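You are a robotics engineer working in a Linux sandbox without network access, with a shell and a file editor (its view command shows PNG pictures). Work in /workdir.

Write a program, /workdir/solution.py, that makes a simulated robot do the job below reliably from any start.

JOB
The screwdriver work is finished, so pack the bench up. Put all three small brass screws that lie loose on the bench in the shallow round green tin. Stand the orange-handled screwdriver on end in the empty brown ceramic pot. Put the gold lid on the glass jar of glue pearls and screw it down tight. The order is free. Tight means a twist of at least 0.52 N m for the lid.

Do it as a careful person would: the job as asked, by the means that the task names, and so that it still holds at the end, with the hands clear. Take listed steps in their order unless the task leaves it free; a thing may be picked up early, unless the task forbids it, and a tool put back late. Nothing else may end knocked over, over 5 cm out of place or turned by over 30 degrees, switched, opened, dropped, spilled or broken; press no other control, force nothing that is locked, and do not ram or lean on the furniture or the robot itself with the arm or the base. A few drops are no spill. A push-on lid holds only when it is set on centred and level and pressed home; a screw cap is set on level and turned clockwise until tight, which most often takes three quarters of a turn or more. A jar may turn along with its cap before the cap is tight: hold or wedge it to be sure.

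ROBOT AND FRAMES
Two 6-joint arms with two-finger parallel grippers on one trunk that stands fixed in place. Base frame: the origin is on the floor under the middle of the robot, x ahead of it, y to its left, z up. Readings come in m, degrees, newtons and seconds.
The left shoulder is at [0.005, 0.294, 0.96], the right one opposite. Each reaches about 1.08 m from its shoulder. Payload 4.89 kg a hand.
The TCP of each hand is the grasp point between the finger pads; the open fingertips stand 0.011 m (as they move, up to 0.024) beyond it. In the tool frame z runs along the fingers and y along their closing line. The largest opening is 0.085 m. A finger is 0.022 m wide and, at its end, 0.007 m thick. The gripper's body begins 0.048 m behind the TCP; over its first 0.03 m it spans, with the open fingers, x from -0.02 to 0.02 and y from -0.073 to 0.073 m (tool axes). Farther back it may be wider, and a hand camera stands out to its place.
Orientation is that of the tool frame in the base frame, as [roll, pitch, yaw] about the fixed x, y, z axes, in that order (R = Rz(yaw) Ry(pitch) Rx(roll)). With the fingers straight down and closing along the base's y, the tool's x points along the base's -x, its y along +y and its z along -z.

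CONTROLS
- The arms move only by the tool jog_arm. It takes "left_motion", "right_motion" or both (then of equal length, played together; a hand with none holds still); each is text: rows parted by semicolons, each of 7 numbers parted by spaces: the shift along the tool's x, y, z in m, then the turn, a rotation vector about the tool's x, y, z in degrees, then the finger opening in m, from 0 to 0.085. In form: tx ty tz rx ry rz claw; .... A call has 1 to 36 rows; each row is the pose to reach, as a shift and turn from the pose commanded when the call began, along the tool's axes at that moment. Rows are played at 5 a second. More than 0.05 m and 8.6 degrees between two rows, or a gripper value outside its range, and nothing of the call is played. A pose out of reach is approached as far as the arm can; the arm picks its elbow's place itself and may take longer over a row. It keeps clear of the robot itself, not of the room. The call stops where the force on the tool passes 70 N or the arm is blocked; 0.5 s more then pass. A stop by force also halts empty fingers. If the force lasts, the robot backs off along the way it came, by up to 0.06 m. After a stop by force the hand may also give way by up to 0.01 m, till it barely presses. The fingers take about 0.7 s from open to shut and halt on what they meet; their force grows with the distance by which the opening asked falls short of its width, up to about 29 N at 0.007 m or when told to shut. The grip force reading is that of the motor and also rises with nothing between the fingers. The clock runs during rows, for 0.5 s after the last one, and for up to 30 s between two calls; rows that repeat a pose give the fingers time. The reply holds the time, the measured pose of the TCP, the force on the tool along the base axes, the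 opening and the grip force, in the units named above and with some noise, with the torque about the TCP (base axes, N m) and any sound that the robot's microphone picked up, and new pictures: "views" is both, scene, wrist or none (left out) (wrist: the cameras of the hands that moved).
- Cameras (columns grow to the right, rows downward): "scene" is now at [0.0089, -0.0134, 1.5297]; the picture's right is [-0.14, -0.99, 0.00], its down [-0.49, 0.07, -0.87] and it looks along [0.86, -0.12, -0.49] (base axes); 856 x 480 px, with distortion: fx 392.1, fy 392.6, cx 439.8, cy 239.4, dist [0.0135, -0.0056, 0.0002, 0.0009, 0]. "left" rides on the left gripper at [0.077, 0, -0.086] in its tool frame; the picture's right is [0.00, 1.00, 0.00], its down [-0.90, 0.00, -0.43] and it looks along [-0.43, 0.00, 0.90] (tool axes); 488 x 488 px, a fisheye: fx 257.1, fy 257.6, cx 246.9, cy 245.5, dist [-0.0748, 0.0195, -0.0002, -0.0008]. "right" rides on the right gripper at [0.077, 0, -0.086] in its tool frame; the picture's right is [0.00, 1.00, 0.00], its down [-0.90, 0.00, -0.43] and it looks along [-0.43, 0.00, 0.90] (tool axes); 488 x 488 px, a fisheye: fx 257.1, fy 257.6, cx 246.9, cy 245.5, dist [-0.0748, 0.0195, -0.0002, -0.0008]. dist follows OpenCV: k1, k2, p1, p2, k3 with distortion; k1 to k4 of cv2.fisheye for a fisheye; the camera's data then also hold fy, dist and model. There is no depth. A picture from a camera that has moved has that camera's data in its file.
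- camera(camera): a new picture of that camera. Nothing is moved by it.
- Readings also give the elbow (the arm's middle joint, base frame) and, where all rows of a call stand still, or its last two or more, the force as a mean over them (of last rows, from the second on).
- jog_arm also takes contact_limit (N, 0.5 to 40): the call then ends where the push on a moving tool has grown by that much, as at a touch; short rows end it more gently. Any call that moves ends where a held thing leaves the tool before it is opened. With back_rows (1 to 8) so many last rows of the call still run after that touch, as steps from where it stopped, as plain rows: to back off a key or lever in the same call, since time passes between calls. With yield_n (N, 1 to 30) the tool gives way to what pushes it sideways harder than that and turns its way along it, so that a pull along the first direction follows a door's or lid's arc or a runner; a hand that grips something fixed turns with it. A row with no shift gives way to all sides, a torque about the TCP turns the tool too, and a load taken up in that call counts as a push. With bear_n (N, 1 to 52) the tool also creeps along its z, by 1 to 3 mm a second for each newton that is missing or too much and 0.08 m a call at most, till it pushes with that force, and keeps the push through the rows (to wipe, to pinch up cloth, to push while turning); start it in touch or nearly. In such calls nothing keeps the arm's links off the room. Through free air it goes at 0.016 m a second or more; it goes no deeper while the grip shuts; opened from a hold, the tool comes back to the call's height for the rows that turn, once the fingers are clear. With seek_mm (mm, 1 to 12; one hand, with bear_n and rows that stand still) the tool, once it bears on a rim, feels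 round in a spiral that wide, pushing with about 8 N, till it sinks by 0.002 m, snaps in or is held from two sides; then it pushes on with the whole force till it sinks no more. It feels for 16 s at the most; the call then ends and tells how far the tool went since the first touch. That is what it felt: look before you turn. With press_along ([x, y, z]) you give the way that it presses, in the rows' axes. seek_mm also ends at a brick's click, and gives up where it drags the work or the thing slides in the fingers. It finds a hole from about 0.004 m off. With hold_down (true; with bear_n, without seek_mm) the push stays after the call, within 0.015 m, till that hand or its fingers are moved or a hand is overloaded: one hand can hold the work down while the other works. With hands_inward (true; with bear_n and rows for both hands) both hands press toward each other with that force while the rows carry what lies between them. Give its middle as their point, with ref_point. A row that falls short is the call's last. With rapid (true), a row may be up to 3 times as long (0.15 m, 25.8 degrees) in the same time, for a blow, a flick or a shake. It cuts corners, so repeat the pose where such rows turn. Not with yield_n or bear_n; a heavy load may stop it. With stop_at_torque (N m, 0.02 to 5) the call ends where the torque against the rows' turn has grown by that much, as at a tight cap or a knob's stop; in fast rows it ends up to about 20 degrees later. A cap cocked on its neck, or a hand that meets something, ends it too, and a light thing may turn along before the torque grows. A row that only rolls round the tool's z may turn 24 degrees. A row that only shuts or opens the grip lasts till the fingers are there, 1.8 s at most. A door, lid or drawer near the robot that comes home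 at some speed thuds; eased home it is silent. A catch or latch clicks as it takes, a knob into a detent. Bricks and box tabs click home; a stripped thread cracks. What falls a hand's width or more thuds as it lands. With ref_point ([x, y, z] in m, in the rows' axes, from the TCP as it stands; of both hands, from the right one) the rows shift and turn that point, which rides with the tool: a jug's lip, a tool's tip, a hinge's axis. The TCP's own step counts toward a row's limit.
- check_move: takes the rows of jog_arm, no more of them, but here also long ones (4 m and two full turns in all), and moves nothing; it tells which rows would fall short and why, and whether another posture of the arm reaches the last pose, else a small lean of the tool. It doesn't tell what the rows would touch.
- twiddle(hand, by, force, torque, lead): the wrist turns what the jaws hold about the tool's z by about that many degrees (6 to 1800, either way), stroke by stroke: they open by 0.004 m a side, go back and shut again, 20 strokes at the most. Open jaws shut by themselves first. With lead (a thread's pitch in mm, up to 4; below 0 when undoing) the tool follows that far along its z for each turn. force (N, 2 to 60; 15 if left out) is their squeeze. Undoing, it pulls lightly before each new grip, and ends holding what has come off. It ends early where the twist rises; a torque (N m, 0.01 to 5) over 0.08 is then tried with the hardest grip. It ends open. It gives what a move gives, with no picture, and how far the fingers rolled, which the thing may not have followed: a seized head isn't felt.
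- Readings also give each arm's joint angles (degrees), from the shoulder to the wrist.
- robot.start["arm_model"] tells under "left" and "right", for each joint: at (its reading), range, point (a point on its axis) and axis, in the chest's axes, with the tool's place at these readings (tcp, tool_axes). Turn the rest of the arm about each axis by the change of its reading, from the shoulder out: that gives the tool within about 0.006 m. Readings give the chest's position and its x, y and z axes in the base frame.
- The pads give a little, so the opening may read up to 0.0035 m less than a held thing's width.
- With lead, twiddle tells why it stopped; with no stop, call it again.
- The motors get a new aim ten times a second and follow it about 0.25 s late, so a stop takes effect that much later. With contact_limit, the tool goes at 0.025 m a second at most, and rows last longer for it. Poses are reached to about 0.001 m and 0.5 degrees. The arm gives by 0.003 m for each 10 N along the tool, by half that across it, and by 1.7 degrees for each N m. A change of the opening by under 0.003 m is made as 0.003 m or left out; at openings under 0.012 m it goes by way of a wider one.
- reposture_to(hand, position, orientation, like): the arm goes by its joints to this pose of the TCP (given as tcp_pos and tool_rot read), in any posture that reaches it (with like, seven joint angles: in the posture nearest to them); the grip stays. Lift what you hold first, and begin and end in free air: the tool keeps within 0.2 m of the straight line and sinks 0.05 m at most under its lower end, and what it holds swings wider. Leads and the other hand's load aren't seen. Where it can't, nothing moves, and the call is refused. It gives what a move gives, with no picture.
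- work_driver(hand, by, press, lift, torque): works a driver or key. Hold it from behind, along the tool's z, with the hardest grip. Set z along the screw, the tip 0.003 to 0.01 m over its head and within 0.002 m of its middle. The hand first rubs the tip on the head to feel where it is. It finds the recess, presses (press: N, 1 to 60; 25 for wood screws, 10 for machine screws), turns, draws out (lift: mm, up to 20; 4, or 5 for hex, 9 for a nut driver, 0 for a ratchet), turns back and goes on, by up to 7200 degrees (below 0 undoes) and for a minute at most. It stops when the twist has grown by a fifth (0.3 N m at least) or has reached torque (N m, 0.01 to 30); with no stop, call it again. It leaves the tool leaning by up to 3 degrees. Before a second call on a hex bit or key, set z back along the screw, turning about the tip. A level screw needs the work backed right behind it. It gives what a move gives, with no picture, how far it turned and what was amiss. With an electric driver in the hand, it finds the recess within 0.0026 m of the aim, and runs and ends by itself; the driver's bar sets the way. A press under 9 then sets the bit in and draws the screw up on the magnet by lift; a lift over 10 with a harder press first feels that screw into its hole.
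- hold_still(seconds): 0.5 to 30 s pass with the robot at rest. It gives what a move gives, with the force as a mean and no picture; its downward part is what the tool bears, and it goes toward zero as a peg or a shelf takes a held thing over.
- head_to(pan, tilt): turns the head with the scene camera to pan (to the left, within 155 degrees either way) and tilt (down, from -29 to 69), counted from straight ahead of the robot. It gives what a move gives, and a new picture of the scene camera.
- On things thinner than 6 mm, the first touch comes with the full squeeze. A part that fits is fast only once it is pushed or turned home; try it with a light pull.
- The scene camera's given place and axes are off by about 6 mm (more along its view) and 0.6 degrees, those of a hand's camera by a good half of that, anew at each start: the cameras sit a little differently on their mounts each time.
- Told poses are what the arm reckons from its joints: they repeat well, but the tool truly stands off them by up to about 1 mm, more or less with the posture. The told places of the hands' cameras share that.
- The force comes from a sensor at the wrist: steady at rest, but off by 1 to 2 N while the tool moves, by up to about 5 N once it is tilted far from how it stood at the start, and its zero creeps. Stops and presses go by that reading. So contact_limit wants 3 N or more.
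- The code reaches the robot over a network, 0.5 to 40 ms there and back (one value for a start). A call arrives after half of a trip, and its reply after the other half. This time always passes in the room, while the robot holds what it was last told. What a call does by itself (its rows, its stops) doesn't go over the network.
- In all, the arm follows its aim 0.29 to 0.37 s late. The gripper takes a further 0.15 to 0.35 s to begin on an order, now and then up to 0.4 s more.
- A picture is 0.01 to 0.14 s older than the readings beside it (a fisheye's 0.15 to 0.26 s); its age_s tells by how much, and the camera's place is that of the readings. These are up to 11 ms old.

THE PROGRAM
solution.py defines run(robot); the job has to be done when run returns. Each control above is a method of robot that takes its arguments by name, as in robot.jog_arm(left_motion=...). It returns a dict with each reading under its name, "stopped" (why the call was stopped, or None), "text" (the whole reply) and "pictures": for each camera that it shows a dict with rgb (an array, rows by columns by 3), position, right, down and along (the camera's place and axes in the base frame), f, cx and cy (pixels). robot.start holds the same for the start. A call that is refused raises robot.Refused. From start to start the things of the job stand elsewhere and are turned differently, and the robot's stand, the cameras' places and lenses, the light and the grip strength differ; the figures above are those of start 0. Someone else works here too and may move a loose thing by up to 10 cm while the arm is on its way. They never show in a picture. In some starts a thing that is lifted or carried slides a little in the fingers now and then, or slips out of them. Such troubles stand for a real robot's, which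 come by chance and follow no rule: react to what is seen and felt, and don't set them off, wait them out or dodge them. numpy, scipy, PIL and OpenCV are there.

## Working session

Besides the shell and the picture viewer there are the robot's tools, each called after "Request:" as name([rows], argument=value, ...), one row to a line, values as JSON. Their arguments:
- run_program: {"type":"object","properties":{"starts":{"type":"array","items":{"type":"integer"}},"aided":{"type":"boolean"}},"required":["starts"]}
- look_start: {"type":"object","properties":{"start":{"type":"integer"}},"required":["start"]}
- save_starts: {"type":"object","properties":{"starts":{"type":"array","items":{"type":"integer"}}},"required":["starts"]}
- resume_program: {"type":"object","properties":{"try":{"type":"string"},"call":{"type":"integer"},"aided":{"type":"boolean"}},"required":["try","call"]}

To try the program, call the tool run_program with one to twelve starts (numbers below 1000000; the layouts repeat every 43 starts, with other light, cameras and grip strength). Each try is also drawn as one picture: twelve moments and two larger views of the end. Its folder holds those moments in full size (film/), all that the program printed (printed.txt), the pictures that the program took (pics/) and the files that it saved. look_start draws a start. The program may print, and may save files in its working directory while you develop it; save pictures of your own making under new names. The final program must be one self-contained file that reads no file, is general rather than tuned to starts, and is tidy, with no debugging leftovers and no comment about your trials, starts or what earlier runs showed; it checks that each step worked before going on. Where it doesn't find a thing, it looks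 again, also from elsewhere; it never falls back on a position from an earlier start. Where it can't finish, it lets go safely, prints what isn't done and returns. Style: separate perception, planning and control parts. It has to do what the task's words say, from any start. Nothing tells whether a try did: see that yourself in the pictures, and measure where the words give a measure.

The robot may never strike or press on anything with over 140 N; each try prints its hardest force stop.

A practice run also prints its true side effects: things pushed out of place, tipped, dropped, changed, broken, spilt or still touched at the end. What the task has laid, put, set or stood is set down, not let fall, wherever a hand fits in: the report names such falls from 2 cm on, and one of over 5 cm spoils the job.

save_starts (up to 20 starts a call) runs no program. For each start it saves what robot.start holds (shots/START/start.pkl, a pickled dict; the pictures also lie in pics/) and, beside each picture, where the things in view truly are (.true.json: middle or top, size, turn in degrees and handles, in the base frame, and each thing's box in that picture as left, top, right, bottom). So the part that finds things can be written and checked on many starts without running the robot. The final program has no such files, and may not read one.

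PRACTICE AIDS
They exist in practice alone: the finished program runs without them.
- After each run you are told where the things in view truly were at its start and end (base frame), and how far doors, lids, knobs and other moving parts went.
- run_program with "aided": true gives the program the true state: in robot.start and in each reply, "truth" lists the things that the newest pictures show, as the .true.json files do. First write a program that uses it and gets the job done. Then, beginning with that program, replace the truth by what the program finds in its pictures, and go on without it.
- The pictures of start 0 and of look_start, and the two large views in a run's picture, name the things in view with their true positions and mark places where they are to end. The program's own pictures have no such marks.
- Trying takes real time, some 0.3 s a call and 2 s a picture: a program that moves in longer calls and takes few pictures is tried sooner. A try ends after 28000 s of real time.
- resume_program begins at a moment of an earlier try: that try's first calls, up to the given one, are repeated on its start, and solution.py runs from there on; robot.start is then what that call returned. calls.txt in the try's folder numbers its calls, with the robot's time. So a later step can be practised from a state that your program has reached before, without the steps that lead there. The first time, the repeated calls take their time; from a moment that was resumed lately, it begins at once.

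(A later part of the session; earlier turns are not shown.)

```bash
cd /workdir && cat src/21_calib.py src/22_kinds.py src/24_bench.py
```

```text
def match_specks(views, grid, level, half=10, reach=14):
    """Specks of the bench top that show in two views: the views' numbers and the specks' rays."""
    points, plans = grid.points(level), []
    for view in views:
        tones, seen = view.sample(points)
        grey, eye = tones[..., 0], view.pose[:3, 3]
        seen &= np.linalg.norm(points - eye, axis=-1) < 1.5 * (eye[2] - level)
        calm = shrink(seen & (np.abs(blur(grey, 3) - blur(grey, 12)) < 0.12), half)
        plans.append((blur(grey, 1) - blur(grey, 5), calm))
    numbers, rays, size = [], [], half + reach
    for pair in itertools.combinations(range(len(views)), 2):
        (first, calm), (second, also_calm) = (plans[number] for number in pair)
        usable = np.pad((calm & also_calm)[size:-size, size:-size], size).astype(np.uint8)
        corners = cv2.goodFeaturesToTrack(first, 60, 0.03, 12, mask=usable, blockSize=5)
        for column, row in [] if corners is None else corners[:, 0].astype(int):
            index, likeness = peak(cv2.matchTemplate(
                second[row - size:row + size + 1, column - size:column + size + 1],
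                first[row - half:row + half + 1, column - half:column + half + 1], cv2.TM_CCOEFF_NORMED))
            if likeness > 0.7:
                places = grid.place([(row, column), index - reach + (row, column)], level)
                numbers.append(pair)
                rays.append([(place - views[number].pose[:3, 3]) @ views[number].pose[:3, :3]
                             for number, place in zip(pair, places)])
    return np.array(numbers, int).reshape(-1, 2), np.array(rays).reshape(-1, 2, 3)


def calibrate(views, grid, level):
    """Corrects the cameras' mounts until the views agree on the specks; returns the bench's height.

    Each view may also stand off by a little on its own, as the arm does from posture to posture.
    """
    numbers, rays = match_specks(views, grid, level)
    lenses = list(dict.fromkeys(view.lens for view in views))
    owner = [lenses.index(view.lens) for view in views]
    told = np.array([view.told for view in views])
    spread = np.concatenate([[0.001], np.tile([0.003] * 3 + [0.005] * 3, len(lenses)),
                             np.full(3 * len(views), 0.0005)])

    def unpack(guess):
        rise, mounts, offsets = np.split(guess * spread, [1, 1 + 6 * len(lenses)])
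        return level + rise[0], mounts.reshape(-1, 6), offsets.reshape(-1, 3)

    def gaps(guess):
        height, mounts, offsets = unpack(guess)
        eyes = told[:, :3, 3] + np.einsum("vij,vj->vi", told[:, :3, :3], mounts[owner, :3]) + offsets
        axes = told[:, :3, :3] @ Rotation.from_rotvec(mounts[owner, 3:]).as_matrix()
        sight = np.einsum("mkij,mkj->mki", axes[numbers], rays)
        hits = eyes[numbers] + sight * (height - eyes[numbers][..., 2:]) / sight[..., 2:]
        return hits[:, 0, :2] - hits[:, 1, :2]

    guess = np.zeros(len(spread))
    for tolerance in (0.008, 0.004, 0.002, 0.001, 0.0007, 0.0007):
        weights = 1 / (1 + np.sum(gaps(guess) ** 2, axis=1, keepdims=True) / tolerance ** 2) / 0.0005
        guess = optimize.least_squares(lambda x: np.concatenate([(gaps(x) * weights).ravel(), x]), guess).x
    height, mounts, _ = unpack(guess)
    for lens, mount in zip(lenses, mounts):
        lens.mount = mount
    return height


def green_cue(tones, cell):
    return ramp(-tones[..., 1], 0.16, 0.3)


def gold_cue(tones, cell):
    yellow = ramp(tones[..., 2], 0.04, 0.22) * ramp(-tones[..., 1], -0.14, -0.06)
    return np.maximum(yellow, tones[..., 3])


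def hollow_cue(tones, cell):
    """Brown and in deep shade, with the shade's edge brought out."""
    light = tones[..., 0]
    shade = (ramp(-light, 0.3, 0.9) + ramp(blur(light, 0.003 / cell) - light, -0.12, 0.12)) / 2
    return shade * ramp(-np.abs(blur(tones[..., 1], 0.002 / cell)), -0.2, -0.1)


def orange_cue(tones, cell):
    return ramp(tones[..., 1], 0.1, 0.22)


def rubber_cue(tones, cell):
    return ramp(-tones[..., 2], 0.06, 0.14) * ramp(-tones[..., 0], 0.1, 0.35)


def speck_cue(tones, cell):
    """Whatever stands out from the surface around it in shade or hue."""
    coarse = cv2.resize(tones, None, fx=cell / 0.005, fy=cell / 0.005, interpolation=cv2.INTER_AREA)
    around = cv2.resize(cv2.medianBlur(coarse, 5), tones.shape[1::-1])
    light, _, yellow, _ = np.moveaxis(tones - around, -1, 0)
    return ramp(np.hypot(light / 0.4, yellow / 0.17), 0.25, 1.0)


def brass_cue(tones, cell):
    """Specks with some yellow close by; the glints amid them are filled in."""
    window = np.ones((2 * round(0.0016 / cell) + 1,) * 2, np.uint8)
    yellow = cv2.dilate(blur(tones[..., 2], 0.001 / cell) + tones[..., 3], window)
    return cv2.morphologyEx(speck_cue(tones, cell), cv2.MORPH_CLOSE, window) * ramp(yellow, -0.05, 0.05)


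def clutter_cue(tones, cell):
    """Whatever is not plain bench top."""
    light, red, yellow, _ = np.moveaxis(tones, -1, 0)
    foreign = np.maximum(ramp(np.hypot(red, yellow), 0.08, 0.16), ramp(-light, 0.6, 1.0))
    return np.maximum(speck_cue(tones, cell), foreign)


def merge(views, grid, z, cues):
    """Each cue on the level plane at height z, averaged over the views."""
    points = grid.points(z)
    totals, weights = np.zeros((len(cues), *grid.shape), np.float32), np.full(grid.shape, 0.01, np.float32)
    for view in views:
        tones, seen = view.sample(points)
        weight = view.trust(points) * shrink(seen, 2)
        totals += [weight * cue(tones, grid.cell) for cue in cues]
        weights += weight
    return dict(zip(cues, totals / weights))


@dataclass(frozen=True)
class Round:
    """A kind of upright round thing: its size, and the rings of a cue that mark it at some height.

    Each band is (inner radius, outer radius, weight). A full fit scores about 1.
    """
    name: str
    radius: float
    height: float
    hollow: bool
    marked_at: float
    cue: object
    bands: tuple
    least_fit: float

    def distance(self, local):
        aside = np.hypot(local[..., 0], local[..., 1]) - self.radius
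        aside, above = np.abs(aside + 0.002) - 0.002 if self.hollow else aside, local[..., 2] - self.height
        return np.hypot(np.maximum(aside, 0), np.maximum(above, 0)) + np.minimum(np.maximum(aside, above), 0)

    def balls(self):
        ring = direction(np.arange(0.0, 360.0, 30.0)) * (self.radius - 0.007)
        heights = np.linspace(0.007, self.height - 0.007, math.ceil(self.height / 0.03))
        return np.array([[x, y, z, 0.007] for x, y, _ in ring for z in heights])

    def _fits(self, views, grid, level):
        half = math.ceil(max(outer for _, outer, _ in self.bands) / grid.cell) + 1
        radius = np.hypot(*np.mgrid[-half:half + 1, -half:half + 1]) * grid.cell
        rings = [ramp(np.minimum(radius - inner, outer - radius), -grid.cell / 2, grid.cell / 2)
                 for inner, outer, _ in self.bands]
        kernel = sum(ring / ring.sum() * weight for ring, (*_, weight) in zip(rings, self.bands))
        points = grid.points(level + self.marked_at)
        total, weights = np.zeros(grid.shape), np.full(grid.shape, 0.01)
        for view in views:
            tones, seen = view.sample(points)
            in_sight = cv2.filter2D(seen.astype(np.float32), -1, np.abs(kernel) / np.abs(kernel).sum())
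            weight = view.trust(points) * ramp(in_sight, 0.5, 0.9) ** 2
            fit = cv2.filter2D(self.cue(tones, grid.cell) * seen, -1, kernel) / np.maximum(in_sight, 0.7)
            total, weights = total + weight * fit, weights + weight
        return total / weights

    def sightings(self, views, area, level, allowed):
        """Yields the best place for such a thing among the allowed cells, and the fit there."""
        rough = area.place(peak(self._fits(views, area, level) * allowed)[0], level)
        close = Grid.around(rough, self.radius + 0.025, 0.0005)
        nearby = np.linalg.norm(close.points(level) - rough, axis=-1) < 0.008
        index, fit = peak(self._fits(views, close, level) * nearby)
        yield level_pose(close.place(index, level), 0.0), fit


@dataclass(frozen=True)
class Patch:
    """A strip on both sides of a long thing's axis, from `start` to `end` as seen from its middle."""
    cue: object
    start: float
    end: float
    outer: float
    inner: float = 0.0

    def mean(self, marks, grid, middles, heading):
        """The cue's mean over the strip, for each of the places given for the thing's middle."""
        along = np.linspace(self.start, self.end, 11)[1::2, None, None] * direction(heading)
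        across = np.linspace(self.inner, self.outer, 5)[1::2, None] * direction(heading + 90.0)
        offsets = (along + np.vstack([-across, across])).reshape(-1, 3)
        where = grid.index(middles[:, None] + offsets)[..., ::-1].astype(np.float32)
        return cv2.remap(marks[self.cue], where, None, cv2.INTER_LINEAR).mean(axis=1)


@dataclass(frozen=True)
class Long:
    """A kind of long thing that lies flat: patches that must show their cue, and some that must not.

    `spine` lists (place along the axis, radius); `blank` pairs each patch with its weight.
    """
    name: str
    length: float
    axis_height: float
    spine: tuple
    marked: tuple
    blank: tuple
    least_fit: float

    def balls(self):
        return np.array([[along, 0.0, self.axis_height, radius] for along, radius in self.spine])

    def distance(self, local):
        return np.min([np.linalg.norm(local - ball[:3], axis=-1) - ball[3] for ball in self.balls()], axis=0)

    def _fits(self, marks, grid, middles, headings):
        fits = []
        for heading in headings:
            marked = [patch.mean(marks, grid, middles, heading) for patch in self.marked]
            spoilt = sum(weight * patch.mean(marks, grid, middles, heading) for patch, weight in self.blank)
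            fits.append((np.mean(marked, axis=0) + np.min(marked, axis=0)) / 2 - spoilt)
        return np.array(fits)

    def sightings(self, views, area, level, allowed):
        """Yields places for such a thing among the allowed cells, the best first, and their fits."""
        patches = self.marked + tuple(patch for patch, _ in self.blank)
        marks = merge(views, area, level + self.axis_height, list({patch.cue for patch in patches}))
        marks = {cue: mark * allowed for cue, mark in marks.items()}
        promise = marks[next(patch.cue for patch in self.marked if patch.start < 0 < patch.end)].ravel()
        strongest = np.argsort(promise)[-30000:]
        middles = area.points(level).reshape(-1, 3)[strongest[promise[strongest] > 0.25]]
        if not len(middles):
            return
        step = math.degrees(0.005 / self.length)
        headings = np.arange(0.0, 360.0, step)
        fits = self._fits(marks, area, middles, headings)
        while len(middles):
            row, column = np.unravel_index(np.argmax(fits), fits.shape)
            places = Grid.around(middles[column], 0.003, 0.0005).points(level).reshape(-1, 3)
            turns = headings[row] + np.linspace(-step, step, 13)
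            fine = self._fits(marks, area, places, turns)
            row, column = np.unravel_index(np.argmax(fine), fine.shape)
            frame = level_pose(places[column], turns[row])
            yield frame, float(fine[row, column])
            local = transform(np.linalg.inv(frame), area.points(level + self.axis_height))
            taken = (np.abs(local[..., 0]) < self.length / 2 + 0.002) & (np.abs(local[..., 1]) < 0.005)
            marks = {cue: mark * ~taken for cue, mark in marks.items()}
            along, across, _ = transform(np.linalg.inv(frame), middles).T
            others = np.hypot(along / 0.8, across / 0.3) > self.length
            middles, fits = middles[others], fits[:, others]


TIN = Round("tin", 0.044, 0.02, True, 0.02, green_cue,
            ((0.0, 0.038, 0.3), (0.038, 0.044, 0.7), (0.044, 0.05, -0.7), (0.05, 0.06, -0.3)), 0.45)
POT = Round("pot", 0.03, 0.085, True, 0.085, hollow_cue,
            ((0.0, 0.023, 0.4), (0.023, 0.026, 0.9), (0.026, 0.029, -1.3)), 0.5)
JAR = Round("jar", 0.034, 0.108, False, 0.092, gold_cue,
            ((0.021, 0.0255, -0.7), (0.0258, 0.0288, 1.4), (0.029, 0.034, -0.7)), 0.33)
LID = Round("lid", 0.029, 0.015, False, 0.013, gold_cue,
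            ((0.0, 0.025, 0.4), (0.025, 0.0285, 0.6), (0.0285, 0.032, -0.6), (0.032, 0.04, -0.4)), 0.38)
SHUT_JAR = replace(LID, name="jar", radius=0.034, height=0.115, marked_at=0.111)
FULL_POT = replace(POT, radius=0.04, height=0.21, hollow=False)
DRIVER = Long("screwdriver", 0.204, 0.0155,
              ((-0.087, 0.015), (-0.07, 0.017), (-0.053, 0.017), (-0.036, 0.015), (-0.022, 0.0135),
               (-0.01, 0.0135), *((along, 0.005) for along in np.linspace(0.01, 0.098, 9))),
              (Patch(orange_cue, -0.102, -0.086, 0.013), Patch(rubber_cue, -0.085, -0.024, 0.013),
               Patch(orange_cue, -0.023, 0.001, 0.0125), Patch(speck_cue, 0.005, 0.1, 0.0025)),
              ((Patch(orange_cue, -0.084, -0.026, 0.02), 0.3), (Patch(orange_cue, 0.003, 0.012, 0.016), 0.3),
               (Patch(speck_cue, 0.02, 0.1, 0.012, 0.007), 0.4)), 0.33)
SCREW = Long("screw", 0.029, 0.004, ((-0.011, 0.0035), (-0.004, 0.0035), (0.003, 0.004), (0.01, 0.006)),
             (Patch(brass_cue, -0.013, -0.006, 0.0018), Patch(brass_cue, -0.006, 0.001, 0.0022),
              Patch(brass_cue, 0.001, 0.008, 0.0024), Patch(brass_cue, 0.008, 0.013, 0.0045)),
             ((Patch(clutter_cue, -0.016, 0.004, 0.009, 0.0055), 0.45),
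              (Patch(clutter_cue, 0.004, 0.016, 0.011, 0.0075), 0.45),
              (Patch(clutter_cue, -0.024, -0.017, 0.004), 0.35), (Patch(clutter_cue, 0.017, 0.024, 0.004), 0.35),
              (Patch(clutter_cue, -0.025, 0.025, 0.022, 0.011), 0.6)), 0.2)


@dataclass(eq=False)
class Thing:
    """One thing of the job. Its frame lies under its middle, x along its axis (toward a tip or head)."""
    kind: object
    frame: np.ndarray
    fit: float = 1.0

    @property
    def place(self):
        return self.frame[:3, 3]

    @property
    def heading(self):
        return heading_of(self.frame[:3, 0])

    @property
    def doubtful(self):
        """Stains and glints can pass for a screw with a poor fit."""
        return self.kind is SCREW and self.fit < 0.45

    def distance(self, points):
        return self.kind.distance(transform(np.linalg.inv(self.frame), points))


def sweep_heights(views, grid, level, tallest=0.1, step=0.003):
    """For each cell, the height at which the views' edges fall together; 0 where none do."""
    heights, points, plans = np.arange(0.0, tallest, step), grid.points(level), []
    for view in views:
        tones, seen = view.sample(points)
        detail = blur(tones[..., 0], 0.001 / grid.cell) - blur(tones[..., 0], 0.004 / grid.cell)
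        detail /= np.sqrt(blur(detail ** 2, 0.005 / grid.cell) + 0.04 ** 2)
        weight = np.sqrt(view.trust(points)) * shrink(seen, 3)
        plans.append(np.dstack([detail * weight, weight]).astype(np.float32))
    agreement = []
    for height in heights:
        layers = []
        for view, plan in zip(views, plans):
            eye = view.pose[:3, 3]
            scale = 1 - height / (eye[2] - level)
            toward_eye = np.column_stack([scale * np.eye(2), grid.index(eye)[::-1] * (1 - scale)])
            layers.append(cv2.warpAffine(plan, toward_eye, grid.shape[::-1]))
        pairs = blur(np.sum(layers, axis=0) ** 2 - np.sum(np.square(layers), axis=0), 0.006 / grid.cell)
        agreement.append(pairs[..., 0] / (pairs[..., 1] + 0.02))
    return np.where(np.max(agreement, axis=0) > 0.22, heights[np.argmax(agreement, axis=0)], 0.0)


def smooth_relief(heights, raised, cell):
    """Drops crumbs, fills gaps, and gives each raised cell the median height of those around it."""
    raised = ndimage.binary_opening(raised, np.ones((3, 3)))
    window, median = round(0.04 / cell), np.zeros(heights.shape)
    count = ndimage.uniform_filter(raised.astype(float), window)
    for height in np.unique(heights[raised]):
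        as_high = ndimage.uniform_filter((raised & (heights >= height)).astype(float), window)
        median[as_high > 0.5 * count + 1e-6] = height
    filled = ndimage.binary_fill_holes(ndimage.binary_closing(raised, np.ones((window // 3,) * 2)))
    pieces, _ = ndimage.label(filled)
    return median * filled * (np.bincount(pieces.ravel())[pieces] * cell ** 2 > 0.0006)


class Bench:
    """What is known of the bench: its top, the fixed clutter on it and the things of the job."""

    AREA = Grid.between((0.52, -0.72), (1.14, 0.56), 0.002)

    def __init__(self):
        self.level, self.edge = ROUGH_BENCH_HEIGHT, self.AREA.corner[0]
        self.relief = np.zeros(self.AREA.shape)
        self.things = []

    def all_of(self, kind):
        return [thing for thing in self.things if thing.kind.name == kind.name]

    def clearance(self, points, but=()):
        """Distance from the points to the nearest thing of the job."""
        distances = [thing.distance(points) for thing in self.things if thing not in but and not thing.doubtful]
        return np.min(distances + [np.ones(points.shape[:-1])], axis=0)

    def covered(self, points, margin):
        """Which points of the top lie under or within `margin` of a thing other than a screw."""
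        covered = np.zeros(points.shape[:-1], bool)
        for thing in self.things:
            if isinstance(thing.kind, Round):
                covered |= np.linalg.norm((points - thing.place)[..., :2], axis=-1) < thing.kind.radius + margin
            elif thing.kind is DRIVER:
                covered |= thing.distance(points + DRIVER.axis_height * UP) < margin
        return covered

    def relief_at(self, points):
        return ndimage.map_coordinates(self.relief, np.moveaxis(self.AREA.index(points), -1, 0), order=0)

    def pitfalls(self, points, but):
        """How bad it would be to drop something at the points: off the edge, into a vessel, among clutter."""
        harm = 3.0 * ramp(self.edge - points[..., 0], -0.05, 0.0) + 0.3 * (self.relief_at(points) > 0)
        for thing in self.things:
            if isinstance(thing.kind, Round) and thing.kind is not TIN and thing not in but:
                aside = np.linalg.norm((points - thing.place)[..., :2], axis=-1) - thing.kind.radius
                harm += 3.0 * ramp(-aside, -0.04, -0.01)
        return harm

    def calibrate(self, views):
        self.level = calibrate(views, self.AREA.with_cell(0.001), self.level)

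    def map_clutter(self, views):
        points, cell = self.AREA.points(self.level), self.AREA.cell
        clutter = merge(views, self.AREA, self.level, [clutter_cue])[clutter_cue]
        in_view = np.any([view.sample(points)[1] for view in views], axis=0)
        self.edge = points[np.argmax(np.median(np.where(in_view, clutter, 1.0), axis=1) < 0.3), 0, 0]
        heights = sweep_heights(views, self.AREA, self.level)
        raised = (heights > 0.005) & (blur(clutter, 0.006 / cell) > 0.22) & (points[..., 0] > self.edge + 0.03)
        self.relief = smooth_relief(heights, raised & ~self.covered(points, 0.015), cell)

    def sight(self, views, kind, near=None, within=0.0):
        """The things of this kind that the views show, anywhere or within a distance of a point."""
        if near is None:
            area = self.AREA.with_cell(0.001) if kind is SCREW else self.AREA
        else:
            area = Grid.around(near, within + (DRIVER.length / 2 if kind is DRIVER else 0.06), 0.001)
        points = area.points(self.level)
        allowed = np.ones(area.shape, bool)
        if kind is SCREW:
            allowed = (points[..., 0] > self.edge + 0.002) & ~self.covered(points, 0.004)
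        found = []
        for frame, fit in itertools.islice(kind.sightings(views, area, self.level, allowed), 10 if kind is SCREW else 1):
            on_top = kind is not SCREW or self.relief_at(frame[None, :3, 3])[0] < 0.015
            if fit > kind.least_fit and on_top and (near is None or apart(frame[:3, 3], near) < within):
                found.append(Thing(kind, frame, fit))
        return sorted(found, key=lambda thing: -thing.fit)

    def find_things(self, views, lifted):
        """Models the bench anew. `lifted` counts what has been taken up, and so may be in its place by now."""
        self.things = []
        tin, pot, jar, lid, driver = (self.sight(views, kind) for kind in (TIN, POT, JAR, LID, DRIVER))
        shut = self.sight(views, SHUT_JAR) if lifted[LID.name] else []
        if shut and (not lid or shut[0].fit > lid[0].fit):
            jar, lid = shut, []
        if pot and lifted[DRIVER.name] and collar_shows(pot[0], views):
            pot[0].kind, driver = FULL_POT, []
        self.things = tin + pot + jar + lid + driver
        self.map_clutter(views)
        self.things += self.sight(views, SCREW)[:5]

    def relocate(self, thing, view):
        """Corrects a thing's place from a close view."""
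        found = self.sight([view], thing.kind, thing.place, 0.018)
        if not found:
            raise Trouble(f"the {thing.kind.name} does not show where it was expected")
        thing.frame, thing.fit = found[0].frame, found[0].fit


def screws_in(tin, view):
    """How many screws lie in the tin, and points that cover them."""
    grid = Grid.around(tin.place, TIN.radius, 0.0005)
    points = grid.points(tin.place[2] + TIN_FLOOR + SCREW.axis_height)
    tones, seen = view.sample(points)
    eye = view.pose[:3, 3]
    at_rim = points + (eye - points) * (tin.place[2] + TIN.height - points[..., 2:]) / (eye[2] - points[..., 2:])
    inside = np.maximum(*(np.linalg.norm((p - tin.place)[..., :2], axis=-1) for p in (points, at_rim))) < 0.04
    brass = seen & inside & (blur(green_cue(tones, grid.cell), 1.5) < 0.5)
    pieces, _ = ndimage.label(ndimage.binary_closing(brass, np.ones((5, 5))))
    shares = np.bincount(pieces.ravel()) * grid.cell ** 2 / SCREW_AREA
    shares[0] = 0.0
    return sum(max(1, round(share)) for share in shares if share > 0.3), points[shares[pieces] > 0.3][::5]


def collar_shows(pot, views):
    """Whether the screwdriver's orange collar shows in the pot's mouth."""
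    middle, areas, weights = pot.place + (POT.height + 0.013) * UP, [], []
    for view in views:
        toward = unit(view.pose[:3, 3] - middle)
        across = unit(np.cross(toward, [0.01, 0.0, 1.0]))
        a, b = np.mgrid[-0.03:0.03:0.001, -0.03:0.03:0.001][..., None]
        tones, seen = view.sample(middle + a * across + b * np.cross(toward, across))
        areas.append(np.sum(orange_cue(tones, 0.001) * seen) * 0.001 ** 2)
        weights.append(seen.mean() ** 4 / np.linalg.norm(view.pose[:3, 3] - middle) ** 4 + 1e-9)
    return np.average(areas, weights=weights) > 0.00015
```

```bash
cd /workdir && cat src/30_arm.py src/38_grasps.py src/40_planner.py
```

```text
# ======================================================================================
# Planning
# ======================================================================================

TURNING_JOINTS = [0, 1, 3, 4, 5, 6]
PARKED = np.array([-48.0, -12.0, 84.0, 72.0, 90.0, -48.0])
SIDEWAYS = np.array([-20.0, -20.0, 100.0, -20.0, -90.0, 0.0])
HOVER = 0.06
HOLD_HOVER = 0.09
TRAVEL_HEIGHT = 0.17
COLLAR = -0.007
LID_GRIP = 0.0215
LID_SEAT = 0.0995
JAR_GRIP = 0.085
JAR_HOLD = 0.05
REGRIP_OPENING = 0.07


class Arm:
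    """Closed-form kinematics of one six-joint arm, for batches of postures or poses."""

    def __init__(self, start, side):
        model, chest = start["arm_model"][side], np.array(start["chest position"])
        point = np.array(model["point"])[TURNING_JOINTS] + chest
        axis = np.array(model["axis"])[TURNING_JOINTS]
        reach = np.array(model["tcp"]) + chest - point[4]
        self.mirror = 1 if side == "left" else -1
        self.base = point[0]
        self.upper = np.linalg.norm(np.cross(point[2] - point[1], axis[1]))
        self.fore = np.linalg.norm(np.cross(point[3] - point[2], axis[1]))
        self.upper_offset = (point[1] - point[0]) @ axis[1]
        self.wrist_offset = (point[4] - point[0]) @ axis[1]
        self.wrist, self.tool = abs(reach @ axis[4]), abs(reach @ axis[5])
        self.limits = np.array(model["range"])[TURNING_JOINTS]

    def _chain(self, joints):
        angle = np.radians(joints)[..., None]
        out = direction(-self.mirror * joints[..., 0])
        across = np.cross(UP, out)

        def pitched(pitch):
            return out * np.sin(pitch) + UP * np.cos(pitch)

        shoulder, bend, pitch, swing, spin = (angle[..., i, :] for i in range(1, 6))
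        elbow = self.base + self.upper * pitched(shoulder)
        first = elbow + self.fore * pitched(shoulder + bend)
        second = first + self.wrist_offset * across
        link = pitched(shoulder + bend - pitch + np.pi / 2)
        third = second + self.wrist * link
        z = -pitched(shoulder + bend - pitch) * np.sin(swing) - self.mirror * across * np.cos(swing)
        x = -link * np.cos(spin) + self.mirror * np.cross(z, link) * np.sin(spin)
        return across, elbow, first, second, third, x, z

    def poses(self, joints):
        *_, third, x, z = self._chain(joints)
        poses = np.zeros(joints.shape[:-1] + (4, 4))
        poses[..., :3, :] = np.stack([x, np.cross(z, x), z, third + self.tool * z], axis=-1)
        poses[..., 3, 3] = 1.0
        return poses

    def link_balls(self, joints):
        """Centres (..., n, 3) and radii (n,) of balls that cover the links."""
        across, elbow, first, second, third, _, _ = self._chain(joints)
        shoulder, knee = self.base + self.upper_offset * across, elbow + self.upper_offset * across
        centres = [shoulder + (knee - shoulder) * t for t in (0.4, 0.6, 0.8, 1.0)]
        centres += [elbow + (first - elbow) * t for t in np.linspace(0, 1, 8)]
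        centres += [(first + second) / 2, second, (second + third) / 2, third]
        radii = [0.06] * 3 + [0.08, 0.08] + [0.05] * 6 + [0.062, 0.048, 0.064, 0.048, 0.064]
        return np.stack(centres, axis=-2), np.array(radii)

    def solve(self, poses, wrist=1):
        """Elbow-up joint angles for the poses, NaN where out of reach; `wrist` -1 flips the wrist."""
        x, z = poses[..., :3, 0], poses[..., :3, 2]
        centre = poses[..., :3, 3] - self.tool * z - self.base

        def dot(a, b):
            return np.sum(a * b, axis=-1)

        with np.errstate(invalid="ignore"):
            heading = np.arctan2(centre[..., 1], centre[..., 0]) - np.arcsin(
                self.wrist_offset / np.hypot(centre[..., 0], centre[..., 1]))
            out = direction(np.degrees(heading))
            swing = wrist * np.arccos(np.clip(-self.mirror * dot(z, np.cross(UP, out)), -1, 1))
            dip = np.arctan2(-wrist * dot(z, out), -wrist * z[..., 2])
            link = out * np.cos(dip)[..., None] - UP * np.sin(dip)[..., None]
            end = centre - self.wrist * link
            ahead, above = dot(end, out), end[..., 2]
            bend = np.arccos((ahead ** 2 + above ** 2 - self.upper ** 2 - self.fore ** 2)
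                             / (2 * self.upper * self.fore))
            shoulder = np.arctan2(ahead, above) - np.arctan2(
                self.fore * np.sin(bend), self.upper + self.fore * np.cos(bend))
            spin = np.arctan2(self.mirror * dot(x, np.cross(z, link)), -dot(x, link))
            joints = np.degrees(np.stack([-self.mirror * heading, shoulder, bend,
                                          shoulder + bend - dip, swing, spin], axis=-1))
            middle = self.limits.mean(axis=1)
            return middle + wrap(joints - middle)

    def slack(self, joints):
        """Degrees left to the nearest joint limit or singular posture; negative if unusable."""
        to_limit = np.minimum(joints - self.limits[:, 0], self.limits[:, 1] - joints).min(axis=-1)
        to_singular = np.minimum(joints[..., 2] - 8.0, np.abs(joints[..., 4]) - 10.0)
        return np.nan_to_num(np.minimum(to_limit, to_singular) - 4.0, nan=-90.0)



@dataclass(frozen=True)
class Load:
    """A thing in a hand: its frame as seen from the tool, its width there, and where it was taken up."""
    thing: Thing
    local: np.ndarray
    width: float
    taken_at: np.ndarray

    @property
    def release_opening(self):
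        return min(OPEN, 1.1 * self.width + 0.01)

    def balls(self):
        balls = self.thing.kind.balls()
        return np.column_stack([transform(self.local, balls[:, :3]), balls[:, 3]])


@dataclass(frozen=True)
class Grasp:
    """A way to take a thing, or a stack of them: pose, opening to come with, width once shut, and cost."""
    pose: np.ndarray
    opening: np.ndarray
    width: np.ndarray
    cost: np.ndarray

    def __getitem__(self, which):
        return Grasp(self.pose[which], self.opening[which], self.width[which], self.cost[which])

    def load(self, thing):
        return Load(thing, np.linalg.inv(self.pose) @ thing.frame, self.width, self.pose)


def resting_poses(points, axes, openings, pinch_depth, gap):
    """Poses that pinch over the points, with the lowest corner of a finger `gap` above them."""
    tips = np.array([fingertip(opening) for opening in openings])
    slope_x, slope_y, slope_z = np.moveaxis(axes[:, 2], -1, 0)
    pinch = np.column_stack([-0.009 * np.clip(slope_x / 0.35, -1, 1), np.zeros(len(tips)), tips - pinch_depth])
    poses = pose_holding(points, axes, pinch)
    lowest = slope_z * tips - 0.011 * np.abs(slope_x) - (openings / 2 + 0.007) * np.abs(slope_y)
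    poses[:, 2, 3] = points[..., 2] + gap - lowest
    return poses


def screw_grasps(screw):
    """From the sides, if need be askew, with the fingertips down on the bench."""
    skew, half_turn, lean, roll, along = combinations_of(
        (0, 10, -10, 20, -20, 32, -32), (0, 180), np.arange(-48.0, 33.0, 8.0), (0.0, -5.0, 5.0, -10.0, 10.0),
        (0.004, 0.009, -0.004))
    openings = np.round((0.027 + SCREW.length / 2 * np.abs(np.sin(np.radians(skew)))) / 0.004) * 0.004
    points = screw.place + along[:, None] * screw.frame[:3, 0]
    poses = resting_poses(points, tool_axes(screw.heading + skew + half_turn, lean, roll), openings, 0.003, 0.0)
    costs = (skew / 20) ** 2 + (lean / 30) ** 2 + (roll / 8) ** 2 + np.abs(along - 0.004) / 0.02
    return Grasp(poses, openings, np.full(len(poses), 0.008), costs)


def driver_grasps(driver):
    """At the collar, leaning toward the butt so that the hand still points down once it is upright."""
    lean, roll, opening = combinations_of(np.arange(15.0, 46.0, 5.0), np.arange(-20.0, 21.0, 10.0), (0.055, 0.043))
    about_axis = Rotation.from_rotvec(roll[:, None] * driver.frame[:3, 0], degrees=True).as_matrix()
    axes = about_axis @ tool_axes(driver.heading, -lean)
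    collar = driver.place + COLLAR * driver.frame[:3, 0]
    poses = pose_holding(collar + DRIVER.axis_height * UP, axes, [0.0, 0.0, 0.012])
    above_bench = resting_poses(collar, axes, np.minimum(opening, 0.03), 0.0, 0.002)[:, 2, 3]
    poses = backed(poses, np.maximum((above_bench - poses[:, 2, 3]) / -axes[:, 2, 2], 0.0)[:, None])
    costs = ((lean - 27) / 12) ** 2 + (roll / 12) ** 2 + 0.5 * (opening < 0.05)
    return Grasp(poses, opening, np.full(len(poses), 0.028), costs)


def round_grasps(thing, height):
    """Across a round thing from above, with the TCP at this height over its foot."""
    heading, lean = combinations_of(np.arange(0.0, 360.0, 10.0), np.arange(-24.0, 25.0, 6.0))
    poses = make_pose(thing.place + height * UP, tool_axes(heading, lean))
    widths = np.full(len(poses), 2 * thing.kind.radius - 0.001)
    return Grasp(poses, np.minimum(widths + 0.023, OPEN), widths, (lean / 8) ** 2)


def grasps_for(thing):
    if thing.kind is SCREW:
        return screw_grasps(thing)
    if thing.kind is DRIVER:
        return driver_grasps(thing)
    return round_grasps(thing, LID_GRIP if thing.kind is LID else JAR_GRIP)


@dataclass(frozen=True)
class Goals:
    """Frames in which a thing may end and their costs, in or on a target or on the bare bench.

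    It is lowered there from `rise` above, and counts as set down if it touches within `leeway`.
    """
    frames: np.ndarray
    costs: np.ndarray
    rise: float
    leeway: float
    target: Thing = None


def bench_goals(places, headings=(0.0,)):
    frames = np.array([level_pose(place, heading) for place in places for heading in headings])
    return Goals(frames, np.zeros(len(frames)), 0.015, 0.006)


def tin_goals(tin, taken):
    """Places on the tin's floor, along a radius, where the fingers keep off the points that are taken."""
    bearing, half_turn, offset = combinations_of(np.arange(0.0, 360.0, 20.0), (0, 180), (0.015, 0.004))
    places = tin.place + TIN_FLOOR * UP + offset[:, None] * direction(bearing)
    frames = np.array([level_pose(place, heading) for place, heading in zip(places, bearing + half_turn)])
    local = transform(np.linalg.inv(frames), taken)
    gaps = np.max(np.abs(local[..., :2]) - (0.015, 0.024), axis=-1).min(axis=-1, initial=1.0)
    return Goals(frames, 2.0 * ramp(-gaps, -0.004, 0.008) + 0.5 * (offset < 0.01), 0.03, 0.0125, tin)


def jar_goals(jar):
    """The lid on the jar's neck."""
    frames = np.array([level_pose(jar.place + LID_SEAT * UP, heading) for heading in np.arange(0.0, 360.0, 10.0)])
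    return Goals(frames, np.zeros(len(frames)), 0.022, 0.004, jar)


def pot_goals(pot):
    """The screwdriver upright, its butt on the pot's floor."""
    middle = pot.place + (POT_FLOOR + DRIVER.length / 2) * UP
    axes = np.array([turn(UP, heading) @ turn(LEFT, -90.0) for heading in np.arange(0.0, 360.0, 10.0)])
    frames = pose_holding(middle, axes, DRIVER.axis_height * UP)
    return Goals(frames, np.zeros(len(frames)), POT.height + 0.01, 0.02, pot)


@dataclass(frozen=True)
class Capping:
    """One hand holds the jar in pose `hold`; the other turns the lid in strokes of `sweep` from `heading`."""
    holder: object
    hold: np.ndarray
    turner: object
    heading: float
    sweep: float
    cost: float


class Planner:
    """Chooses poses and ways that the arms can reach and that keep clear of everything known."""

    VOXEL = 0.004

    def __init__(self, bench, hands):
        self.bench, self.hands = bench, hands
        self.relief, self.field = None, None
        self.failed_grasps = []

    def _clutter_distance(self, points):
        if self.relief is not self.bench.relief:
            self.relief = self.bench.relief
            skip = round(self.VOXEL / Bench.AREA.cell)
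            free = self.relief[::skip, ::skip, None] <= np.arange(0.0, 0.16, self.VOXEL)
            free[-1, 0, 0] = False
            self.field = (ndimage.distance_transform_edt(free) - 0.5) * self.VOXEL
        index = (points - [*Bench.AREA.corner, self.bench.level]) / self.VOXEL
        return ndimage.map_coordinates(self.field, np.moveaxis(index, -1, 0), order=1, mode="nearest")

    @staticmethod
    def body(hand, joints, opening, load=None):
        """Balls that cover the arm, hand and load, and which of them may come down to the bench."""
        tips = np.vstack([finger_balls(opening)] + ([load.balls()] if load else []))
        tool = np.vstack([tips, hand_balls(opening)])
        links, link_radii = hand.arm.link_balls(joints)
        centres = np.concatenate([transform(hand.arm.poses(joints), tool[:, :3]), links], axis=-2)
        radii = np.concatenate([tool[:, 3], link_radii])
        return centres, radii, np.arange(len(radii)) < len(tips)

    def room(self, hand, joints, opening, load=None, but=(), other_body=None):
        """The least gap between the arm in each of these postures and anything but the things `but`.

        The other arm counts as it stands now, unless its body is given.
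        """
        centres, radii, may_touch = self.body(hand, joints, opening, load)
        gaps = np.minimum.reduce([centres[..., 2] - self.bench.level + 0.016 * may_touch,
                                  self._clutter_distance(centres),
                                  self.bench.clearance(centres, (*but, load and load.thing))]) - radii
        if other_body is None:
            other = next(each for each in self.hands if each is not hand)
            other_body = self.body(other, other.joints, other.width, other.load)
        low, high = centres.min(axis=(0, 1)) - 0.12, centres.max(axis=(0, 1)) + 0.12
        for centre, radius in zip(*other_body[:2]):
            if np.all((low < centre) & (centre < high)):
                gaps = np.minimum(gaps, np.linalg.norm(centres - centre, axis=-1) - radii - radius)
        return gaps.min(axis=-1)

    def strain(self, hand, stages, opening, wrist=1, margin=0.014, **surroundings):
        """The cost of passing through the stages, for each of many ways; infinite where it can't be done."""
        joints = hand.arm.solve(np.stack(stages, axis=1), wrist)
        slack = hand.arm.slack(joints).min(axis=1)
        usable = (slack > 0) & (np.abs(np.diff(joints, axis=1)).max(axis=(1, 2), initial=0) < 90)
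        costs = np.full(len(slack), np.inf)
        if usable.any():
            room = self.room(hand, joints[usable].reshape(-1, 6), opening, **surroundings)
            room = room.reshape(-1, len(stages)).min(axis=1)
            costs[usable] = np.where(room > -0.004, (np.maximum(margin - room, 0) / 0.007) ** 2, np.inf)
        return costs + (np.maximum(12 - slack, 0) / 12) ** 2

    @staticmethod
    def _travel(hand, poses):
        return np.nan_to_num(np.abs(hand.arm.solve(poses) - hand.joints).max(axis=-1)) / 250

    def _grasp_costs(self, hand, thing, grasps):
        costs = grasps.cost + self._travel(hand, backed(grasps.pose, HOVER))
        for opening in np.unique(grasps.opening):
            poses = grasps.pose[grasps.opening == opening]
            stages = [poses, backed(poses, HOVER / 2), backed(poses, HOVER)]
            costs[grasps.opening == opening] += self.strain(hand, stages, opening, but=(thing,))
        for failed in self.failed_grasps:
            costs += 1.5 * (np.linalg.norm((grasps.pose - failed) * [1, 1, 1, 10], axis=(1, 2)) < 0.35)
        return costs

    def _release_costs(self, hand, load, goals):
        poses = goals.frames @ np.linalg.inv(load.local)
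        in_tin = goals.target is not None and goals.target.kind is TIN
        near = dict(but=(load.thing,) if in_tin else (load.thing, goals.target), margin=0.006 if in_tin else 0.014)
        lowering = [shifted(poses, 0.004 * UP), shifted(poses, goals.rise * UP)]
        leaving = [backed(poses, HOVER / 3), backed(poses, HOVER)]
        return poses, goals.costs + np.maximum(self.strain(hand, lowering, load.release_opening, load=load, **near),
                                               self.strain(hand, leaving, load.release_opening, **near))

    def transfer(self, thing, goals):
        """The best hand and grasp for taking the thing to one of the goals, or None."""
        grasps, best, least = grasps_for(thing), None, np.inf
        for hand in self.hands:
            costs = self._grasp_costs(hand, thing, grasps)
            for number in np.argsort(costs)[:40]:
                if costs[number] >= least:
                    break
                _, release_costs = self._release_costs(hand, grasps[number].load(thing), goals)
                if costs[number] + release_costs.min() < least:
                    least = costs[number] + release_costs.min()
                    best = hand, replace(grasps[number], cost=least)
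        return best

    def release(self, hand, goals):
        """The pose in which the hand best lets go of its load."""
        poses, costs = self._release_costs(hand, hand.load, goals)
        if not np.isfinite(costs).any():
            raise Trouble(f"there is no way to set the {hand.load.thing.kind.name} down there")
        return poses[np.argmin(costs + self._travel(hand, poses))]

    def peek(self, hand, hover):
        """A pose beside the hover from which the hand's camera sees past the load."""
        shifts = np.array([0.05, 0.035, 0.02, 0.0])
        poses = shifted(hover, -shifts[:, None] * at_height(hover[:3, 0], 0.0))
        return poses[np.argmin(self.strain(hand, [poses], hand.width, margin=0.008, load=hand.load) - 40 * shifts)]

    def vantage(self, hand, point, height, heading=None):
        """The cost and pose of the best look down on a point from this height."""
        headings, lean, pull = combinations_of(
            np.arange(0.0, 360.0, 10.0), (0.0, -12.0, -24.0), np.arange(0.0, 0.26, 0.02))
        eyes = at_height(point, self.bench.level + height) - pull[:, None] * direction(
            heading_of(point - hand.arm.base))
        axes = tool_axes(headings, lean)
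        poses = pose_holding(eyes, axes, CAMERA_PLACE)
        sight = np.einsum("nji,nj->ni", axes, at_height(point, self.bench.level) - eyes)
        toward_fingers = np.degrees(np.arctan2(-sight[:, 0], sight[:, 2]))
        detour = self._travel(hand, poses) if heading is None else np.abs(wrap(headings - heading)) / 25
        costs = self.strain(hand, [poses, shifted(poses, -0.02 * UP)], OPEN) + detour + pull / 0.04 - lean / 20
        costs += np.maximum(np.abs(toward_fingers - 3) - 15, 0) / 4
        return costs.min(), poses[np.argmin(costs)]

    def capping(self, jar, but=()):
        """The best way to hold the jar where it stands and turn its lid, or None."""
        headings = np.arange(0.0, 360.0, 10.0)
        caps = make_pose(jar.place + (LID_SEAT + LID_GRIP - 0.004) * UP, tool_axes(headings))
        holds = backed(make_pose(jar.place + JAR_HOLD * UP, tool_axes(headings, -80.0)), 0.005)
        but, options = (jar, *but), []
        for holder, turner in itertools.permutations(self.hands):
            hold_costs = self.strain(holder, [holds, backed(holds, HOLD_HOVER / 2), backed(holds, HOLD_HOVER)], OPEN,
                                     wrist=-1, but=but, other_body=self.body(turner, PARKED, OPEN))
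            for hold, hold_cost in zip(holds[np.isfinite(hold_costs)], hold_costs[np.isfinite(hold_costs)]):
                holding = self.body(holder, holder.arm.solve(hold, -1), 2 * JAR.radius)
                cap_costs = self.strain(turner, [caps, backed(caps, HOVER)], REGRIP_OPENING,
                                        but=but, other_body=holding)
                for steps, price in ((9, 0.0), (6, 0.7)):
                    worst = np.max([np.roll(cap_costs, step) for step in range(steps + 1)], axis=0)
                    options.append(Capping(holder, hold, turner, headings[np.argmin(worst)], 10.0 * steps,
                                           hold_cost + worst.min() + price))
        return min((option for option in options if option.cost < np.inf), key=lambda option: option.cost,
                   default=None)

    def free_places(self, thing, margin):
        """Places in reach of both arms with a margin of bare bench around them, the nearest first."""
        grid = Grid.between((self.bench.edge + 0.07, -0.15), (max(0.8, self.bench.edge + 0.11), 0.3), 0.03)
        places = grid.points(self.bench.level).reshape(-1, 3)
        probes = places + 0.01 * UP
        clear = np.minimum(self.bench.clearance(probes, (thing,)), self._clutter_distance(probes)) > margin
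        return sorted(places[clear], key=lambda place: apart(place, thing.place))

    def work_place(self, jar, but=()):
        """Where the jar should stand to be screwed shut: where it is if that will do, else nearby."""
        best, least = None, np.inf
        for place in [jar.place] + self.free_places(jar, JAR.radius + 0.025):
            distance = apart(place, jar.place)
            price = 1.5 + distance / 0.1 if distance else 0.0
            if price >= least:
                break
            capping = self.capping(Thing(jar.kind, level_pose(place, 0.0)), (jar, *but))
            if capping and price + capping.cost < least and (not distance or self.transfer(jar, bench_goals([place]))):
                best, least = place, price + capping.cost
        if best is None:
            raise Trouble("there is no place where both hands can work on the jar")
        return best

    def route(self, hand, goal, but=()):
        """Poses from where the hand stands to the goal, by the best way that keeps clear."""
        start, wrist, opening = hand.pose, hand.wrist, max(hand.opening, hand.width)
        ends = np.array([hand.joints, hand.arm.solve(goal, wrist)])
        if not np.isfinite(ends).all():
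            raise Trouble(f"a pose is out of the {hand.side} arm's reach")
        start_room, goal_room = self.room(hand, ends, opening, hand.load, but)
        best, least = None, np.inf
        for poses in self._ways(hand, start, goal, ends, but):
            joints = hand.arm.solve(poses, wrist)
            steady = np.abs(np.diff(np.vstack([ends[0], joints]), axis=0)).max() < 30
            if not steady or hand.arm.slack(joints).min() < min(0.0, *hand.arm.slack(ends)) - 1.0:
                continue
            from_start, from_goal = (np.linalg.norm(poses[:, :3, 3] - end[:3, 3], axis=1) for end in (start, goal))
            wanted = np.minimum(0.02, np.minimum(start_room + 0.12 * from_start, goal_room + 0.12 * from_goal))
            room = self.room(hand, joints, opening, hand.load, but)
            shortfall = (wanted - room).max()
            if shortfall < 0.003:
                return poses
            if shortfall < least and room.min() > min(0.004, start_room - 0.002, goal_room - 0.002):
                best, least = poses, shortfall
        if best is None:
            raise Trouble(f"there is no clear way for the {hand.side} arm")
        return best

    def _ways(self, hand, start, goal, ends, but):
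        """Yields ways to the goal, the best first: up and back, across in a bow, and down again.

        Empty hands go high. Loads go low, and not over places where a slip would lose them.
        """
        (here, there), options = (start[:3, 3], goal[:3, 3]), []
        lowest, span = min(here[2], there[2]), apart(here, there)
        wished = lowest if hand.load or span < 0.06 else max(lowest, self.bench.level + TRAVEL_HEIGHT)
        floors = {wished, *(lowest + lift for lift in (0.0, 0.02, 0.045, 0.08, 0.12, 0.17, 0.24))}
        bows = (0.0, 0.05, -0.05, 0.1, -0.1, 0.16, -0.16) if span > 0.06 else (0.0,)
        share = np.linspace(0.0, 1.0, 31)[:, None]
        aside = np.sin(np.pi * share) * direction(heading_of(there - here) + 90.0)
        for floor, pull, bow in itertools.product(floors, (0.0, 0.05, 0.11, 0.2), bows):
            first, second = (at_height(end, max(end[2], floor)) - pull * (apart(end, hand.arm.base) > 0.6)
                             * direction(heading_of(end - hand.arm.base)) for end in (here, there))
            track = first + share * (second - first) + bow * aside
            risk = self.bench.pitfalls(track, (hand.load.thing, *but)).mean() * span if hand.load else 0.0
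            options.append((abs(floor - wished) + 0.4 * pull + 0.2 * abs(bow) + risk, track))
        turning = hand.arm.poses(np.linspace(*ends, 13))
        sweep = 12 * max(pose_gap(a, b)[1] for a, b in zip(turning, turning[1:]))
        step, swing = (0.02, 5.0) if hand.load else (0.035, 7.0)
        for _, track in sorted(options, key=lambda option: option[0]):
            length = 30 * np.linalg.norm(np.diff(track, axis=0), axis=1).max()
            shares = np.linspace(0.0, 1.0, 1 + max(1, math.ceil(length / step), math.ceil(sweep / swing)))
            places = np.column_stack([np.interp(shares, share[:, 0], values) for values in track.T])
            across = make_pose(places, hand.arm.poses(np.linspace(*ends, len(shares)))[:, :3, :3])
            across[0, :3, :3], across[-1, :3, :3] = start[:3, :3], goal[:3, :3]
            yield np.concatenate([straight(start, across[0], step), across[1:], straight(across[-1], goal, step)])
```

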